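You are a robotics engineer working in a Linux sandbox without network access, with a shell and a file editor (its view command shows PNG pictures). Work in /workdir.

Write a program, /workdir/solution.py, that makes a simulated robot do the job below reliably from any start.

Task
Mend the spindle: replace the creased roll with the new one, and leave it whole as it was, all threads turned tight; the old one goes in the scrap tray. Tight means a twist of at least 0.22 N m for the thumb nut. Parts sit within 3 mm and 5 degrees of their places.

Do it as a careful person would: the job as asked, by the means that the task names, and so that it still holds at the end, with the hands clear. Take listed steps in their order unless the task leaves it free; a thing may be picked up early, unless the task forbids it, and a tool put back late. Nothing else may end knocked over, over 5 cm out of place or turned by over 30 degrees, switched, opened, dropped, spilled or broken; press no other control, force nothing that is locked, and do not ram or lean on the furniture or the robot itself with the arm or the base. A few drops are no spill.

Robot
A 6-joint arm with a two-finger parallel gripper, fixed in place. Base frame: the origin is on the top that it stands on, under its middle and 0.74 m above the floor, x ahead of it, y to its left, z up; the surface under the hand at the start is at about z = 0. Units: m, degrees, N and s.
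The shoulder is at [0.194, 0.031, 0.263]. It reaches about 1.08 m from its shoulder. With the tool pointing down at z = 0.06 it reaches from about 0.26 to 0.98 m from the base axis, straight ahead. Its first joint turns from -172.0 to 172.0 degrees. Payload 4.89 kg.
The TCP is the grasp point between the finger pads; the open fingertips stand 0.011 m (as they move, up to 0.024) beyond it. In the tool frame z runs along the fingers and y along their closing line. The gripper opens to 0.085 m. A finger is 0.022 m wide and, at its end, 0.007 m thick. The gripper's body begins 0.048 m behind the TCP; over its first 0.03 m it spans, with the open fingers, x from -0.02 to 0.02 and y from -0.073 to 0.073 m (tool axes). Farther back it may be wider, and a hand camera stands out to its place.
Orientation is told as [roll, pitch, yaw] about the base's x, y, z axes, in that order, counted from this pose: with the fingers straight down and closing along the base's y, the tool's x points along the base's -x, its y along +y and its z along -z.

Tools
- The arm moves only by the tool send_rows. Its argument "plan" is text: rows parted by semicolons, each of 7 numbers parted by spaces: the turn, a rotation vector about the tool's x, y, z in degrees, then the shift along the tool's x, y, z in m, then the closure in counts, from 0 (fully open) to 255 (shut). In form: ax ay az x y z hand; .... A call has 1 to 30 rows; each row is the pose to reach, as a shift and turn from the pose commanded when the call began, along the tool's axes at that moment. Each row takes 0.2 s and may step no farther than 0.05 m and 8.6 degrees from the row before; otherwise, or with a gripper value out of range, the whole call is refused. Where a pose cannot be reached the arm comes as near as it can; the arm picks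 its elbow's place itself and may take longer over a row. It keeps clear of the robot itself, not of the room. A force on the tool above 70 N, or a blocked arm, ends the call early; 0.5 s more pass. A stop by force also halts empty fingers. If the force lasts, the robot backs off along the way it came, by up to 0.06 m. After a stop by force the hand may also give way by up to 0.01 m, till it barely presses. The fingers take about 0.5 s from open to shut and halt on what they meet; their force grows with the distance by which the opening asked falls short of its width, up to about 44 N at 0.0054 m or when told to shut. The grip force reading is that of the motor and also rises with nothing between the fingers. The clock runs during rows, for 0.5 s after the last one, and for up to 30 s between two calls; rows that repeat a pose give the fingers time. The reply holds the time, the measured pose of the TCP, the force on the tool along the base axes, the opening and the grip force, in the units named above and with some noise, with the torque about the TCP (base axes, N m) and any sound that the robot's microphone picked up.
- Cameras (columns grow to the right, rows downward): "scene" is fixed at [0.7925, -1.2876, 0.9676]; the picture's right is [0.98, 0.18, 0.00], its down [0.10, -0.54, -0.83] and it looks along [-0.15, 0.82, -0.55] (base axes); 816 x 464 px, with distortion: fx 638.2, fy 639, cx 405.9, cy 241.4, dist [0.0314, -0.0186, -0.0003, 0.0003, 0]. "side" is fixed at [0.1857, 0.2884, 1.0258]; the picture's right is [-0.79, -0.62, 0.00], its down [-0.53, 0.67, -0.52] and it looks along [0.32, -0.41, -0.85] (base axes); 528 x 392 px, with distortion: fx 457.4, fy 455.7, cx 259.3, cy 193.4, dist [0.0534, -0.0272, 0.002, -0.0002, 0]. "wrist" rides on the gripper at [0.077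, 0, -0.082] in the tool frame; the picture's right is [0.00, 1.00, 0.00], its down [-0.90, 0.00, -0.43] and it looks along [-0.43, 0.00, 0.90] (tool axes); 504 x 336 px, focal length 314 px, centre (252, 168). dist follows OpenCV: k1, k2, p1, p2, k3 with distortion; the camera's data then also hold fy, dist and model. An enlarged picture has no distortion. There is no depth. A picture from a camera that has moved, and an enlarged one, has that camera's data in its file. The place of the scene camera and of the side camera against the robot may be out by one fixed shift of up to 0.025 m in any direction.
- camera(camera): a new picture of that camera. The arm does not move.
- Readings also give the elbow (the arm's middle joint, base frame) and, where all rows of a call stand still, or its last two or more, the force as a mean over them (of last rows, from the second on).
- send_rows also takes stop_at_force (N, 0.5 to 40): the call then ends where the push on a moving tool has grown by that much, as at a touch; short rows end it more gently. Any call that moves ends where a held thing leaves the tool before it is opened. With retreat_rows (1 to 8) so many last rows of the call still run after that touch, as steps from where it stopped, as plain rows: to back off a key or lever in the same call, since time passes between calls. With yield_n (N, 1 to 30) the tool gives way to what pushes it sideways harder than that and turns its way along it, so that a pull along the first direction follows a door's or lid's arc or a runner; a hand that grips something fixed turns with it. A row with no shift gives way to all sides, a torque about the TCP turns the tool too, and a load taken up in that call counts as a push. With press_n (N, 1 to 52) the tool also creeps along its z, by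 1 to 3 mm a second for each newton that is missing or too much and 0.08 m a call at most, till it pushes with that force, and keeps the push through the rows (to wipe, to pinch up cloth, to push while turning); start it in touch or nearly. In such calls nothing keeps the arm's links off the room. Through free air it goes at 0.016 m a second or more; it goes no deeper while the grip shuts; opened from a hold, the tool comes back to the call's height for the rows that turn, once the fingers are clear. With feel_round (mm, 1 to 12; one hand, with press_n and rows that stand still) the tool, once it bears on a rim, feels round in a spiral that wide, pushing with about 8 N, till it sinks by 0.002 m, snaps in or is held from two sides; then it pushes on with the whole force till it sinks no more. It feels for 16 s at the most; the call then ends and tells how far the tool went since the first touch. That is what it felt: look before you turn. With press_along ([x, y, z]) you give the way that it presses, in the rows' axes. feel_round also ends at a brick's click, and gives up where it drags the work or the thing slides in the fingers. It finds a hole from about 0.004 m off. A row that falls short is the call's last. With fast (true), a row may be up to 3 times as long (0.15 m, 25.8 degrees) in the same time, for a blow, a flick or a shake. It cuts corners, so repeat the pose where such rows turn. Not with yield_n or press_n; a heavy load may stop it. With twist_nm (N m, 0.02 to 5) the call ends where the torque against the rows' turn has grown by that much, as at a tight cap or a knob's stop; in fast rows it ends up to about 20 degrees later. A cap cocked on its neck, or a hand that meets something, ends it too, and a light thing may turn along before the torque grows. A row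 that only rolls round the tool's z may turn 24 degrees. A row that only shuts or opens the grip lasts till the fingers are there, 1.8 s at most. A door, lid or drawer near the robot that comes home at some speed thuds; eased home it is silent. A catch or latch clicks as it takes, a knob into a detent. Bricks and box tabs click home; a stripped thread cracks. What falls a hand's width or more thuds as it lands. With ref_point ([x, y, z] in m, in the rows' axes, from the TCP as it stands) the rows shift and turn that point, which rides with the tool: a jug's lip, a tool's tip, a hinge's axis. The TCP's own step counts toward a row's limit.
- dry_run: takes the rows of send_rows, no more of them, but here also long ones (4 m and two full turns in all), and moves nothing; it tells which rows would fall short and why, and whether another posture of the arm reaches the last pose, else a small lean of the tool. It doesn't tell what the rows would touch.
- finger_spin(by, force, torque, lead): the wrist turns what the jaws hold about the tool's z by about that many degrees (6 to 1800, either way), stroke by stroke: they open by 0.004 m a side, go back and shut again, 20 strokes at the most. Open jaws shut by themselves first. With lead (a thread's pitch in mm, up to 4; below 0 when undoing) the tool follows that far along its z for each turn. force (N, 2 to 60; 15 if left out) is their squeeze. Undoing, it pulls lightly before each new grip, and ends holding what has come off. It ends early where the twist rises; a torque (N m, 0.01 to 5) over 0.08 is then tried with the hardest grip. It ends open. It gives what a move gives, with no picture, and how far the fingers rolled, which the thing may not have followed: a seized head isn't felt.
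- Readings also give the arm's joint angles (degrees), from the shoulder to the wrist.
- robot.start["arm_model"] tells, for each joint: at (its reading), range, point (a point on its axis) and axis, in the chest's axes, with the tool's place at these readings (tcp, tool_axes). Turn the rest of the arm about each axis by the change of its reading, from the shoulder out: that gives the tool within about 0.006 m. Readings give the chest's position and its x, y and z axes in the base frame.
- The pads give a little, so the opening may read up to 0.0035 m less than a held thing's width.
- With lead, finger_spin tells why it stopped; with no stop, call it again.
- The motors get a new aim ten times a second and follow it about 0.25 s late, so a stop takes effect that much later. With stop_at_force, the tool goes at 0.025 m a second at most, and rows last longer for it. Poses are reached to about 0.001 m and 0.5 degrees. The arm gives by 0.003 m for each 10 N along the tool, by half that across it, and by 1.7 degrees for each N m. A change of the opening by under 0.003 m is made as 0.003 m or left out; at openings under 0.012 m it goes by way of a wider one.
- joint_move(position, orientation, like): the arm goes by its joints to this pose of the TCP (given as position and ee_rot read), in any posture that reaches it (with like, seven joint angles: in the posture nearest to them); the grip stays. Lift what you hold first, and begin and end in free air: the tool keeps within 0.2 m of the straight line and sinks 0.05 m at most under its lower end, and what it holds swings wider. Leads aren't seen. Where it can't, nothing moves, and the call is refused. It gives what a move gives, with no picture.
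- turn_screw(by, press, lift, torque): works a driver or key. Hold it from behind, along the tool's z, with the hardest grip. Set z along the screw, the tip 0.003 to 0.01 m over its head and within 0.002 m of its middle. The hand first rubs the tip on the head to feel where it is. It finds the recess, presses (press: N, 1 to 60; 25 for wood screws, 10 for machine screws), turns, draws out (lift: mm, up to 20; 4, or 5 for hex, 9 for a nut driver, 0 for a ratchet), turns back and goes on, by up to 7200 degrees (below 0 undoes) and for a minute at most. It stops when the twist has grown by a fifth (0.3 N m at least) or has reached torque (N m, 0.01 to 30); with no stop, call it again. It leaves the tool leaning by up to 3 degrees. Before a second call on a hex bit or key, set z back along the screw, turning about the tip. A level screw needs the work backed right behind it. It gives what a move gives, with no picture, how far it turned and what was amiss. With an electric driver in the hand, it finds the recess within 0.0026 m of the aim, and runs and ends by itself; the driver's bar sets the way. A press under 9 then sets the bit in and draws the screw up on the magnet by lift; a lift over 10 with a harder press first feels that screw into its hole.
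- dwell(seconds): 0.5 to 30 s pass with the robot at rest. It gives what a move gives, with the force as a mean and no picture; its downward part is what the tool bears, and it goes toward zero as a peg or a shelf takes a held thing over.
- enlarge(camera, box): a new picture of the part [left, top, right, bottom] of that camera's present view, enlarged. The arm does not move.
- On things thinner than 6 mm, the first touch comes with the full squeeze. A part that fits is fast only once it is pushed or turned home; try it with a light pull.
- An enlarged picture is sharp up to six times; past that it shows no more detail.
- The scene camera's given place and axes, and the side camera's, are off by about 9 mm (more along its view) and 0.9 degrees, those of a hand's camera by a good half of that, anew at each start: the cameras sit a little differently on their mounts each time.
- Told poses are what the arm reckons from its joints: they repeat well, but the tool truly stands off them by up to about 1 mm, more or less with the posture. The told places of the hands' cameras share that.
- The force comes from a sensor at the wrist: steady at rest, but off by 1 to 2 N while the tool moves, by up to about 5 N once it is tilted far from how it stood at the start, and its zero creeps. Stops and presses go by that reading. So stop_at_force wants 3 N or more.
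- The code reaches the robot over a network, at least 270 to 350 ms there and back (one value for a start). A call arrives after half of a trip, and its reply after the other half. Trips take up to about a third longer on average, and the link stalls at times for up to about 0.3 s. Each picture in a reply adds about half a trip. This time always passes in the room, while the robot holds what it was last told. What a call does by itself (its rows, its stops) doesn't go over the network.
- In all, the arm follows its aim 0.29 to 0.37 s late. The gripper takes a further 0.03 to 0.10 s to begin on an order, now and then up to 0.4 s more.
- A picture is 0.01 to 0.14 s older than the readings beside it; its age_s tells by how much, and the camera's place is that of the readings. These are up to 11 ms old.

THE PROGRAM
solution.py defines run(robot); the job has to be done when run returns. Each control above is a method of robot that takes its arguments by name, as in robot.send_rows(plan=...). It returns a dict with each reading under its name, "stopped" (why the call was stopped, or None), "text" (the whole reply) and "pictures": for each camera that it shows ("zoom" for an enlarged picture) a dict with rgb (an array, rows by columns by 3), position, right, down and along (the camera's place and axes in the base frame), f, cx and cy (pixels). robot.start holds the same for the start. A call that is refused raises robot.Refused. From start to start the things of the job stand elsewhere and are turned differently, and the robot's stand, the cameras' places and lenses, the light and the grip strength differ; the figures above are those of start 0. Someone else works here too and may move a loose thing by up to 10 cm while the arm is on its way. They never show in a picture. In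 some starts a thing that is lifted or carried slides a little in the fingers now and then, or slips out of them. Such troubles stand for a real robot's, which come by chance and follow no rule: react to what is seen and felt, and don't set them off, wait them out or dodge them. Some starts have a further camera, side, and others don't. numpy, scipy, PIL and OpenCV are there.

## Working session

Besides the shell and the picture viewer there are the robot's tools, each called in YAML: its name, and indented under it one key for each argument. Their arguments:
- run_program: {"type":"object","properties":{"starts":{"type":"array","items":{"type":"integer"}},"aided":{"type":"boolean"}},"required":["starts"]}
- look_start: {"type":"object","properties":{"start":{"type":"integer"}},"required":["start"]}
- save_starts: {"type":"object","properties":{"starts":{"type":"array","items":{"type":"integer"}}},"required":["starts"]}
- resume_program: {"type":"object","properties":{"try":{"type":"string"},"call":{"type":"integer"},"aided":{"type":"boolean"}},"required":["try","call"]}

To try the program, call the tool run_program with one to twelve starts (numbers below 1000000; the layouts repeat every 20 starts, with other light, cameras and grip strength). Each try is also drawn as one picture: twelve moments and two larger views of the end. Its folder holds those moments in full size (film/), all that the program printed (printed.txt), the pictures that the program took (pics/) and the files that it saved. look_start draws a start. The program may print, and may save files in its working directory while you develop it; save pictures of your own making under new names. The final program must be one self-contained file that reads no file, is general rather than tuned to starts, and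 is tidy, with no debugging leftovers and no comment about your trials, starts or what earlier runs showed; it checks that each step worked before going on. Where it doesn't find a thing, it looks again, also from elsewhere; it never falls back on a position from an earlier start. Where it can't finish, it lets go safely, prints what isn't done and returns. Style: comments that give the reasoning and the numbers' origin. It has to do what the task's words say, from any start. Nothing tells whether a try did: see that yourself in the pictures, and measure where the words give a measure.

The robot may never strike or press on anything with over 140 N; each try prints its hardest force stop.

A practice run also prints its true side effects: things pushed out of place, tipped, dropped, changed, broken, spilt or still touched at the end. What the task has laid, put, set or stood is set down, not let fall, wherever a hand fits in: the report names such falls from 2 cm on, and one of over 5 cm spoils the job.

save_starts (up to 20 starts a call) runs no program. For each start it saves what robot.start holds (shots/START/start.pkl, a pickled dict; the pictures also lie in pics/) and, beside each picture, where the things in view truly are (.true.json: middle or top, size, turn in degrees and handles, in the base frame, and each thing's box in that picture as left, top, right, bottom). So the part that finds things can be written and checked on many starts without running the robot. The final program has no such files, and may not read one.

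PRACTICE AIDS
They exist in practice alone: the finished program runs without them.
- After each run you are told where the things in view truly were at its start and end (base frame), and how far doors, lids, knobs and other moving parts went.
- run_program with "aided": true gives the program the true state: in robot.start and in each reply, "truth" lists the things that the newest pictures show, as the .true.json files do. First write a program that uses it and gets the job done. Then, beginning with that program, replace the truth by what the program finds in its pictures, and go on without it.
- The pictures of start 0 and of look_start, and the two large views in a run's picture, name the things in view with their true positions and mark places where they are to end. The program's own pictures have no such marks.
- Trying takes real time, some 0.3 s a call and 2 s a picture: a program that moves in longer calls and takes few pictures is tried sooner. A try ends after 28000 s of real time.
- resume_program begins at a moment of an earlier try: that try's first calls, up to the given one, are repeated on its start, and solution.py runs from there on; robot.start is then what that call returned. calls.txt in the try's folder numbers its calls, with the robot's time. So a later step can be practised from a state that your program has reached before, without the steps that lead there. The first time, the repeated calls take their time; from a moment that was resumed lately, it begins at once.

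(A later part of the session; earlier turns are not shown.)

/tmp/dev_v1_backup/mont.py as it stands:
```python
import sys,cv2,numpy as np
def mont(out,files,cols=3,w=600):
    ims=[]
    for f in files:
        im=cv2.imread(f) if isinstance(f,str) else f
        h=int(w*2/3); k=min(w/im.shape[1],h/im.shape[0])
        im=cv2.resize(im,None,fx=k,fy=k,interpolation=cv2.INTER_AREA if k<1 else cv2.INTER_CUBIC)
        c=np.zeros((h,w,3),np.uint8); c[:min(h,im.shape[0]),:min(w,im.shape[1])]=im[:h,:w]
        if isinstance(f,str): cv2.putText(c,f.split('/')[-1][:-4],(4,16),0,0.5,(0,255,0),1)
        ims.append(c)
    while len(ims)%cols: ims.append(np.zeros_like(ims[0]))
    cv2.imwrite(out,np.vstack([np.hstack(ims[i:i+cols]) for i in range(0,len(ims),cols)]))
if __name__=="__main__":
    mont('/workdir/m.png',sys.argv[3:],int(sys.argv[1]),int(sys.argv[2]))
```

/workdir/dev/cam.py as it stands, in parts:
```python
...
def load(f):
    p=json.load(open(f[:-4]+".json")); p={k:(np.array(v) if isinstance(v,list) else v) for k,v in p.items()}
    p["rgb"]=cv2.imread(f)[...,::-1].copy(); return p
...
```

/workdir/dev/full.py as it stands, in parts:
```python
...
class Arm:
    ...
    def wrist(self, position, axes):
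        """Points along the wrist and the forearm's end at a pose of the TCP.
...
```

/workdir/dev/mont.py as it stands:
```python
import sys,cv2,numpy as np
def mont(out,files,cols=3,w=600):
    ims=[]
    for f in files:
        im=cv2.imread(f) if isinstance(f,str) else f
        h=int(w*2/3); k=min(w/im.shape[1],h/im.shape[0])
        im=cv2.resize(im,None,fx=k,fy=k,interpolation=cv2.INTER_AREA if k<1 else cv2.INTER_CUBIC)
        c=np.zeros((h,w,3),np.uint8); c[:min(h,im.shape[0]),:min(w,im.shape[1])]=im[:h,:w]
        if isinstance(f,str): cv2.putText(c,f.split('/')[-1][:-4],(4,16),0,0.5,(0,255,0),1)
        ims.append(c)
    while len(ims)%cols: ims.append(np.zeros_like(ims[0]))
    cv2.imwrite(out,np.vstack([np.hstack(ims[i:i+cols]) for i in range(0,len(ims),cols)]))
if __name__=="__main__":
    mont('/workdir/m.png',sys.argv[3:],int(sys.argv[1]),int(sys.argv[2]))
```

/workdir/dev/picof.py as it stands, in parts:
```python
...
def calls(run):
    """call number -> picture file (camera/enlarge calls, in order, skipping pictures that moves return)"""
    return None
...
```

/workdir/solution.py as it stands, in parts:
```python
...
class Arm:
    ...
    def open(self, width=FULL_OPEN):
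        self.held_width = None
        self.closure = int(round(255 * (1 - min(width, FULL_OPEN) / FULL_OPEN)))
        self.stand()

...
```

run_program:
  starts: [159,160,161,162,163,164,165,166,167,168,169,170]
  aided: false

```text
start 159: the program ran to its end; ended at 825 s after 241 calls; force stops 0; side effects: none; picture: runs/060_start159/film.png
truly, at the start (base frame, m): lower flange middle [0.559, -0.219, 0.041], turned -45.0 degrees; new roll middle [0.605, -0.432, 0.06], turned -71.0 degrees; upper flange middle [0.559, -0.219, 0.153], turned -45.0 degrees; brake sleeve middle [0.559, -0.219, 0.188], turned -45.0 degrees; thumb nut middle [0.559, -0.219, 0.212], turned -45.0 degrees; creased roll middle [0.559, -0.219, 0.085], turned -45.0 degrees; film scrap top [0.838, -0.408, 0.004], turned -40.0 degrees
truly, at the end (base frame, m): lower flange middle [0.559, -0.219, 0.04], turned -45.0 degrees; new roll middle [0.559, -0.218, 0.085], turned -12.0 degrees; upper flange middle [0.558, -0.219, 0.152], turned -45.0 degrees; brake sleeve middle [0.559, -0.219, 0.188], turned -38.0 degrees; thumb nut middle [0.559, -0.219, 0.212], turned -84.0 degrees; creased roll middle [0.843, -0.406, 0.064], turned -109.0 degrees; film scrap top [0.838, -0.407, 0.004], turned -40.0 degrees
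The spindle is mended; the thumb nut took 0.41 N m.

start 160: the program ran to its end; ended at 825 s after 235 calls; force stops 0; side effects: none; picture: runs/060_start160/film.png
truly, at the start (base frame, m): lower flange middle [0.559, -0.148, 0.041], turned -45.0 degrees; new roll middle [0.65, -0.363, 0.06], turned 77.0 degrees; upper flange middle [0.559, -0.148, 0.153], turned -45.0 degrees; brake sleeve middle [0.559, -0.148, 0.188], turned -45.0 degrees; thumb nut middle [0.559, -0.148, 0.212], turned -45.0 degrees; creased roll middle [0.559, -0.148, 0.085], turned -45.0 degrees; film scrap top [0.885, -0.216, 0.004], turned -26.0 degrees
truly, at the end (base frame, m): lower flange middle [0.559, -0.149, 0.04], turned -45.0 degrees; new roll middle [0.558, -0.148, 0.085], turned 137.0 degrees; upper flange middle [0.559, -0.148, 0.152], turned -42.0 degrees; brake sleeve middle [0.559, -0.149, 0.188], turned -45.0 degrees; thumb nut middle [0.559, -0.148, 0.212], turned -107.0 degrees; creased roll middle [0.891, -0.215, 0.064], turned -93.0 degrees; film scrap top [0.885, -0.215, 0.004], turned -26.0 degrees; film spindle leaflet middle [0.583, 0.167, 0.133], turned -39.0 degrees
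The spindle is mended; the thumb nut took 0.42 N m.

start 161: the program ran to its end; ended at 842 s after 240 calls; force stops 0; side effects: none; picture: runs/060_start161/film.png
truly, at the start (base frame, m): lower flange middle [0.523, -0.113, 0.041], turned -45.0 degrees; new roll middle [0.592, -0.314, 0.06], turned -142.0 degrees; upper flange middle [0.523, -0.113, 0.153], turned -45.0 degrees; brake sleeve middle [0.523, -0.113, 0.188], turned -45.0 degrees; thumb nut middle [0.523, -0.113, 0.212], turned -45.0 degrees; creased roll middle [0.523, -0.113, 0.085], turned -45.0 degrees; film scrap top [0.802, -0.133, 0.004], turned -44.0 degrees; film spindle leaflet middle [0.423, 0.248, 0.133], turned -43.0 degrees
truly, at the end (base frame, m): lower flange middle [0.523, -0.113, 0.04], turned -45.0 degrees; new roll middle [0.522, -0.114, 0.085], turned -71.0 degrees; upper flange middle [0.523, -0.114, 0.152], turned -51.0 degrees; brake sleeve middle [0.523, -0.113, 0.188], turned -46.0 degrees; thumb nut middle [0.523, -0.113, 0.212], turned -96.0 degrees; creased roll middle [0.808, -0.132, 0.064], turned -163.0 degrees; film scrap top [0.802, -0.133, 0.004], turned -44.0 degrees
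The spindle is mended; the thumb nut took 0.42 N m.

start 162: the program ran to its end; ended at 888 s after 268 calls; force stops 0; side effects: none; picture: runs/060_start162/film.png
truly, at the start (base frame, m): lower flange middle [0.453, -0.255, 0.041], turned -45.0 degrees; new roll middle [0.508, -0.471, 0.06], turned -22.0 degrees; upper flange middle [0.453, -0.255, 0.153], turned -45.0 degrees; brake sleeve middle [0.453, -0.255, 0.188], turned -45.0 degrees; thumb nut middle [0.453, -0.255, 0.212], turned -45.0 degrees; creased roll middle [0.453, -0.255, 0.085], turned -45.0 degrees; film scrap top [0.747, -0.431, 0.004], turned -26.0 degrees; film spindle leaflet middle [0.516, 0.051, 0.133], turned -43.0 degrees
truly, at the end (base frame, m): lower flange middle [0.453, -0.254, 0.04], turned -44.0 degrees; new roll middle [0.452, -0.255, 0.085], turned 48.0 degrees; upper flange middle [0.452, -0.254, 0.152], turned -45.0 degrees; brake sleeve middle [0.453, -0.255, 0.188], turned -45.0 degrees; thumb nut middle [0.453, -0.255, 0.212], turned -78.0 degrees; creased roll middle [0.752, -0.433, 0.064], turned -115.0 degrees; film scrap top [0.747, -0.431, 0.004], turned -26.0 degrees; film spindle leaflet middle [0.516, 0.051, 0.133], turned -43.0 degrees
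The spindle is mended; the thumb nut took 0.61 N m.

start 163: the program ran to its end; ended at 833 s after 235 calls; force stops 0; side effects: none; picture: runs/060_start163/film.png
truly, at the start (base frame, m): lower flange middle [0.488, -0.219, 0.041], turned -45.0 degrees; new roll middle [0.574, -0.416, 0.06], turned 110.0 degrees; upper flange middle [0.488, -0.219, 0.153], turned -45.0 degrees; brake sleeve middle [0.488, -0.219, 0.188], turned -45.0 degrees; thumb nut middle [0.488, -0.219, 0.212], turned -45.0 degrees; creased roll middle [0.488, -0.219, 0.085], turned -45.0 degrees; film scrap top [0.786, -0.466, 0.004], turned -45.0 degrees
truly, at the end (base frame, m): lower flange middle [0.488, -0.22, 0.04], turned -47.0 degrees; new roll middle [0.487, -0.221, 0.085], turned 169.0 degrees; upper flange middle [0.488, -0.22, 0.152], turned -44.0 degrees; brake sleeve middle [0.488, -0.219, 0.188], turned -44.0 degrees; thumb nut middle [0.488, -0.219, 0.212], turned -83.0 degrees; creased roll middle [0.792, -0.469, 0.064], turned -123.0 degrees
The spindle is mended; the thumb nut took 0.36 N m.

start 164: the program ran to its end; ended at 1182 s after 393 calls; force stops 0; side effects: none; picture: runs/060_start164/film.png
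truly, at the start (base frame, m): lower flange middle [0.559, -0.219, 0.041], turned -45.0 degrees; new roll middle [0.642, -0.38, 0.06], turned -71.0 degrees; upper flange middle [0.559, -0.219, 0.153], turned -45.0 degrees; brake sleeve middle [0.559, -0.219, 0.188], turned -45.0 degrees; thumb nut middle [0.559, -0.219, 0.212], turned -45.0 degrees; creased roll middle [0.559, -0.219, 0.085], turned -45.0 degrees; film scrap top [0.915, -0.218, 0.004], turned -29.0 degrees
truly, at the end (base frame, m): lower flange middle [0.559, -0.22, 0.04], turned -46.0 degrees; new roll middle [0.558, -0.22, 0.085], turned -22.0 degrees; upper flange middle [0.559, -0.22, 0.152], turned -45.0 degrees; brake sleeve middle [0.559, -0.219, 0.188], turned -121.0 degrees; thumb nut middle [0.559, -0.219, 0.212], turned 37.0 degrees; creased roll middle [0.919, -0.218, 0.064], turned -127.0 degrees; film scrap top [0.915, -0.218, 0.004], turned -29.0 degrees
The spindle is mended; the thumb nut took 0.37 N m.

start 165: the program ran to its end; ended at 860 s after 242 calls; force stops 0; side effects: none; picture: runs/060_start165/film.png
truly, at the start (base frame, m): lower flange middle [0.219, 0.417, 0.041], turned 45.0 degrees; new roll middle [0.275, 0.575, 0.06], turned 156.0 degrees; upper flange middle [0.219, 0.417, 0.153], turned 45.0 degrees; brake sleeve middle [0.219, 0.417, 0.188], turned 45.0 degrees; thumb nut middle [0.219, 0.417, 0.212], turned 45.0 degrees; creased roll middle [0.219, 0.417, 0.085], turned 45.0 degrees; film scrap top [0.388, 0.749, 0.004], turned 41.0 degrees; film spindle leaflet middle [-0.217, 0.348, 0.133], turned 49.0 degrees
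truly, at the end (base frame, m): lower flange middle [0.22, 0.417, 0.04], turned 43.0 degrees; new roll middle [0.22, 0.418, 0.085], turned 125.0 degrees; upper flange middle [0.219, 0.417, 0.152], turned 45.0 degrees; brake sleeve middle [0.219, 0.418, 0.188], turned 45.0 degrees; thumb nut middle [0.219, 0.417, 0.212], turned 1.0 degrees; creased roll middle [0.391, 0.754, 0.064], turned -56.0 degrees; film scrap top [0.388, 0.749, 0.004], turned 41.0 degrees
The spindle is mended; the thumb nut took 0.37 N m.

start 166: the program ran to its end; ended at 820 s after 238 calls; force stops 0; side effects: none; picture: runs/060_start166/film.png
truly, at the start (base frame, m): lower flange middle [0.594, -0.184, 0.041], turned -45.0 degrees; new roll middle [0.668, -0.419, 0.06], turned -77.0 degrees; upper flange middle [0.594, -0.184, 0.153], turned -45.0 degrees; brake sleeve middle [0.594, -0.184, 0.188], turned -45.0 degrees; thumb nut middle [0.594, -0.184, 0.212], turned -45.0 degrees; creased roll middle [0.594, -0.184, 0.085], turned -45.0 degrees; film scrap top [0.947, -0.209, 0.004], turned -9.0 degrees
truly, at the end (base frame, m): lower flange middle [0.594, -0.184, 0.04], turned -44.0 degrees; new roll middle [0.593, -0.185, 0.085], turned -16.0 degrees; upper flange middle [0.594, -0.184, 0.152], turned -46.0 degrees; brake sleeve middle [0.594, -0.184, 0.188], turned -45.0 degrees; thumb nut middle [0.594, -0.184, 0.212], turned -83.0 degrees; creased roll middle [0.943, -0.203, 0.064], turned -120.0 degrees; film scrap top [0.947, -0.209, 0.004], turned -9.0 degrees
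The spindle is mended; the thumb nut took 0.41 N m.

start 167: the program ran to its end; ended at 852 s after 248 calls; force stops 0; side effects: none; picture: runs/060_start167/film.png
truly, at the start (base frame, m): lower flange middle [0.523, -0.255, 0.041], turned -45.0 degrees; new roll middle [0.566, -0.492, 0.06], turned -158.0 degrees; upper flange middle [0.523, -0.255, 0.153], turned -45.0 degrees; brake sleeve middle [0.523, -0.255, 0.188], turned -45.0 degrees; thumb nut middle [0.523, -0.255, 0.212], turned -45.0 degrees; creased roll middle [0.523, -0.255, 0.085], turned -45.0 degrees; film scrap top [0.808, -0.412, 0.004], turned -47.0 degrees
truly, at the end (base frame, m): lower flange middle [0.523, -0.255, 0.04], turned -46.0 degrees; new roll middle [0.523, -0.256, 0.085], turned -100.0 degrees; upper flange middle [0.523, -0.255, 0.152], turned -45.0 degrees; brake sleeve middle [0.524, -0.254, 0.188], turned -42.0 degrees; thumb nut middle [0.523, -0.255, 0.212], turned -80.0 degrees; creased roll middle [0.815, -0.414, 0.064], turned -107.0 degrees; film scrap top [0.808, -0.412, 0.004], turned -47.0 degrees; film spindle leaflet middle [0.544, 0.05, 0.133], turned -51.0 degrees
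The spindle is mended; the thumb nut took 0.41 N m.

start 168: the program ran to its end; ended at 876 s after 259 calls; force stops 0; side effects: none; picture: runs/060_start168/film.png
truly, at the start (base frame, m): lower flange middle [0.559, -0.148, 0.041], turned -45.0 degrees; new roll middle [0.62, -0.338, 0.06], turned 31.0 degrees; upper flange middle [0.559, -0.148, 0.153], turned -45.0 degrees; brake sleeve middle [0.559, -0.148, 0.188], turned -45.0 degrees; thumb nut middle [0.559, -0.148, 0.212], turned -45.0 degrees; creased roll middle [0.559, -0.148, 0.085], turned -45.0 degrees; film scrap top [0.836, -0.207, 0.004], turned -22.0 degrees
truly, at the end (base frame, m): lower flange middle [0.559, -0.149, 0.04], turned -45.0 degrees; new roll middle [0.558, -0.149, 0.085], turned 61.0 degrees; upper flange middle [0.558, -0.149, 0.152], turned -41.0 degrees; brake sleeve middle [0.559, -0.148, 0.188], turned -59.0 degrees; thumb nut middle [0.559, -0.148, 0.212], turned -80.0 degrees; creased roll middle [0.843, -0.207, 0.064], turned -153.0 degrees; film scrap top [0.836, -0.207, 0.004], turned -22.0 degrees
The spindle is mended; the thumb nut took 0.38 N m.

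start 169: the program ran to its end; ended at 895 s after 262 calls; force stops 0; side effects: none; picture: runs/060_start169/film.png
truly, at the start (base frame, m): lower flange middle [0.523, -0.255, 0.041], turned -45.0 degrees; new roll middle [0.639, -0.365, 0.06], turned -55.0 degrees; upper flange middle [0.523, -0.255, 0.153], turned -45.0 degrees; brake sleeve middle [0.523, -0.255, 0.188], turned -45.0 degrees; thumb nut middle [0.523, -0.255, 0.212], turned -45.0 degrees; creased roll middle [0.523, -0.255, 0.085], turned -45.0 degrees; film scrap top [0.877, -0.439, 0.004], turned -65.0 degrees
truly, at the end (base frame, m): lower flange middle [0.523, -0.255, 0.04], turned -46.0 degrees; new roll middle [0.524, -0.254, 0.085], turned -16.0 degrees; upper flange middle [0.524, -0.255, 0.152], turned -45.0 degrees; brake sleeve middle [0.523, -0.255, 0.188], turned -44.0 degrees; thumb nut middle [0.523, -0.255, 0.212], turned -86.0 degrees; creased roll middle [0.884, -0.434, 0.064], turned -106.0 degrees; film scrap top [0.877, -0.438, 0.004], turned -65.0 degrees
The spindle is mended; the thumb nut took 0.38 N m.

start 170: the program ran to its end; ended at 852 s after 256 calls; force stops 0; side effects: none; picture: runs/060_start170/film.png
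truly, at the start (base frame, m): lower flange middle [0.453, -0.255, 0.041], turned -45.0 degrees; new roll middle [0.451, -0.483, 0.06], turned 38.0 degrees; upper flange middle [0.453, -0.255, 0.153], turned -45.0 degrees; brake sleeve middle [0.453, -0.255, 0.188], turned -45.0 degrees; thumb nut middle [0.453, -0.255, 0.212], turned -45.0 degrees; creased roll middle [0.453, -0.255, 0.085], turned -45.0 degrees; film scrap top [0.834, -0.338, 0.004], turned -35.0 degrees
truly, at the end (base frame, m): lower flange middle [0.452, -0.255, 0.04], turned -45.0 degrees; new roll middle [0.452, -0.255, 0.085], turned 124.0 degrees; upper flange middle [0.453, -0.255, 0.152], turned -45.0 degrees; brake sleeve middle [0.453, -0.254, 0.188], turned -45.0 degrees; thumb nut middle [0.453, -0.255, 0.212], turned -83.0 degrees; creased roll middle [0.841, -0.337, 0.064], turned -108.0 degrees; film scrap top [0.834, -0.338, 0.004], turned -35.0 degrees
The spindle is mended; the thumb nut took 0.38 N m.
```

View /workdir/runs/060_start164/film.png

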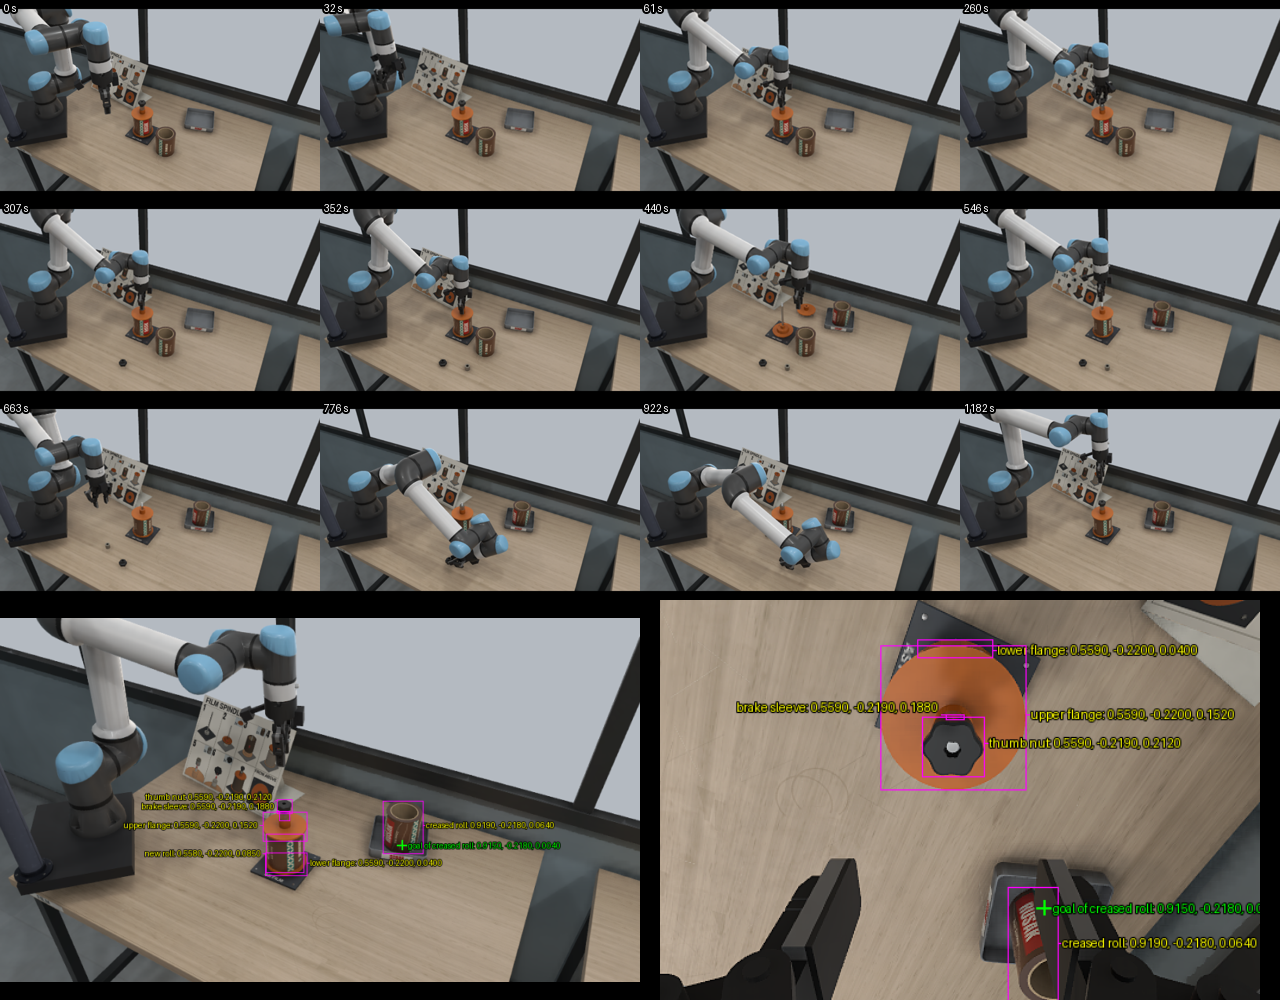

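```bash
cd /workdir && python3 - <<'E'
import glob,difflib
def seq(r): return ''.join({'send_rows':'s','camera':'c','enlarge':'e','dry_run':'d','finger_spin':'F'}[l.split()[3]] for l in open(r+'/calls.txt') if l[0].isdigit())
ref=seq('runs/060_start160'); print(ref)
for r in sorted(glob.glob('runs/060_*')):
    s=seq(r)
    print(r[-3:],[(i1,s[j1:j2][:60]) for op,i1,i2,j1,j2 in difflib.SequenceMatcher(None,ref,s,autojunk=False).get_opcodes() if op!='equal' and (j2-j1)-(i2-i1)>5])
E
cmp solution.py runs/060_start164/solution.py && echo same
```

```text
scscscscscscscscscscddssscessssceFFFFddcsscessssceddssscesssceddcsscesssceddssscessscddcsscsssscscddssscsscddssscssssscsceddssscsscddscssssssssscsceddsssscssscddscsssssscesceddsssscesssceddscessssscesceddsssscesssceddscessssFFFsssssces
159 [(36, 'ddcsscesssssceddssscessce')]
160 []
161 [(83, 'ceddcsscessssssceddssscesss')]
162 [(181, 'ssscesceddssssc')]
163 []
164 [(189, 'ssssceesceecddsssssssddc'), (222, 'sssscesceddssssceesscddsssssssddcscesscesssceesceesceecdddds')]
165 []
166 []
167 [(194, 'sscessce')]
168 [(130, 'sscesceddssscsssss'), (189, 'scesss')]
169 [(130, 'ssssscesceddssscsssss')]
170 [(130, 'sscddssssceddssscssss')]
same
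```

```bash
cd /workdir && python3 - <<'E'
import glob,sys,json,cv2
sys.path.insert(0,'dev')
from mont import mont
def seq(r): return ''.join({'send_rows':'s','camera':'c','enlarge':'e','dry_run':'d','finger_spin':'F'}[l.split()[3]] for l in open(r+'/calls.txt') if l[0].isdigit())
print(seq('runs/060_start164')[170:])
z=sorted(glob.glob('runs/060_start164/pics/*zoom.png'))[14:]
mont('m.png',z,8,150)
ims=[]
for r,k in (('162',None),('168',None),('169',None),('170',None)):
    s=seq('runs/060_start'+r); fs=[f for f in sorted(glob.glob(f'runs/060_start{r}/pics/*.png')) if not f.split('/')[-1].startswith('000')]
    w=[f for f in fs if 'wrist' in f and abs(json.load(open(f[:-3]+'json'))['position'][2]-0.392)<0.003]
    P=[json.load(open(f[:-3]+'json'))['position'] for f in w]
    for a in range(len(w)-1):
        if abs(P[a][0]-P[a+1][0])+abs(P[a][1]-P[a+1][1])<0.012 and int(w[a].split('/')[-1][:3])>138: ims+=[w[a],w[a+1]]; print(r,w[a][-13:],w[a+1][-13:])
mont('m2.png',ims,4,300)
a,b=cv2.imread('m.png'),cv2.imread('m2.png')
import numpy as np; cv2.imwrite('m.png',np.vstack([a,b]))
E
```

```text
cesceddsssscesssssceddssssceesceecddsssssssddcscessssssceddsssscesssceddscescessssscesceddssssceesscddsssssssddcscesscesssceesceesceecddddsssssssddcscescesssceesceecddsssssssddcscesssscesssceddsssscessssceddscessFFFsssssces
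162 207_wrist.png 220_wrist.png
168 142_wrist.png 155_wrist.png
169 147_wrist.png 163_wrist.png
170 142_wrist.png 163_wrist.png
```

View /workdir/m.png

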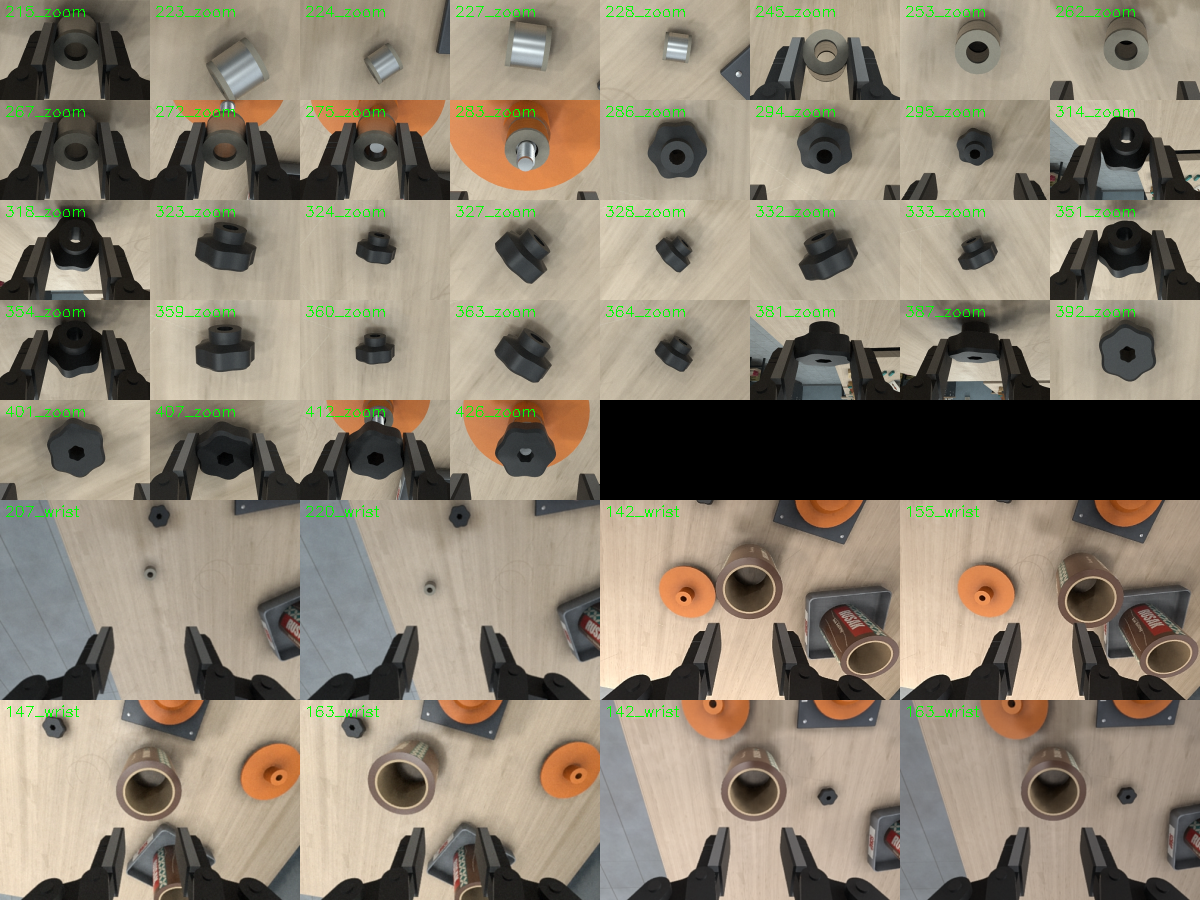

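```bash
cd /workdir && python3 - <<'E'
import glob,sys,json
sys.path.insert(0,'dev')
from mont import mont
def seq(r): return ''.join({'send_rows':'s','camera':'c','enlarge':'e','dry_run':'d','finger_spin':'F'}[l.split()[3]] for l in open(r+'/calls.txt') if l[0].isdigit())
print(seq('runs/060_start164')[20:75])
num=lambda f:int(f.split('/')[-1][:3])
z=sorted(glob.glob('runs/060_start164/pics/*zoom.png'))[1:4]
w=[f for f in sorted(glob.glob('runs/060_start164/pics/*wrist.png')) if 215<num(f)<223][:2]
v=[f for f in sorted(glob.glob('runs/060_start170/pics/*wrist.png')) if 152<num(f)<163][-5:]
for f in v: print(num(f),json.load(open(f[:-3]+'json'))['position'])
mont('m.png',z+w+v,5,220)
E
```

```text
ddssscessceFFFddcsssscsceesceddssscessceddcsscesssssced
155 [0.4091, -0.3676, 0.1454]
```

View /workdir/m.png

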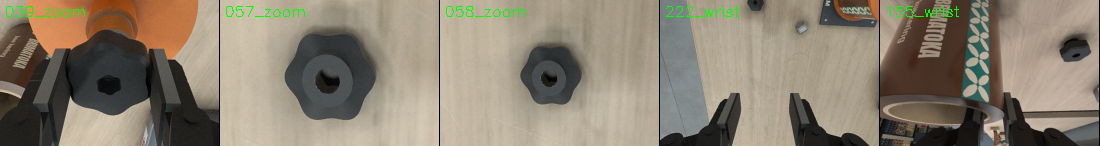

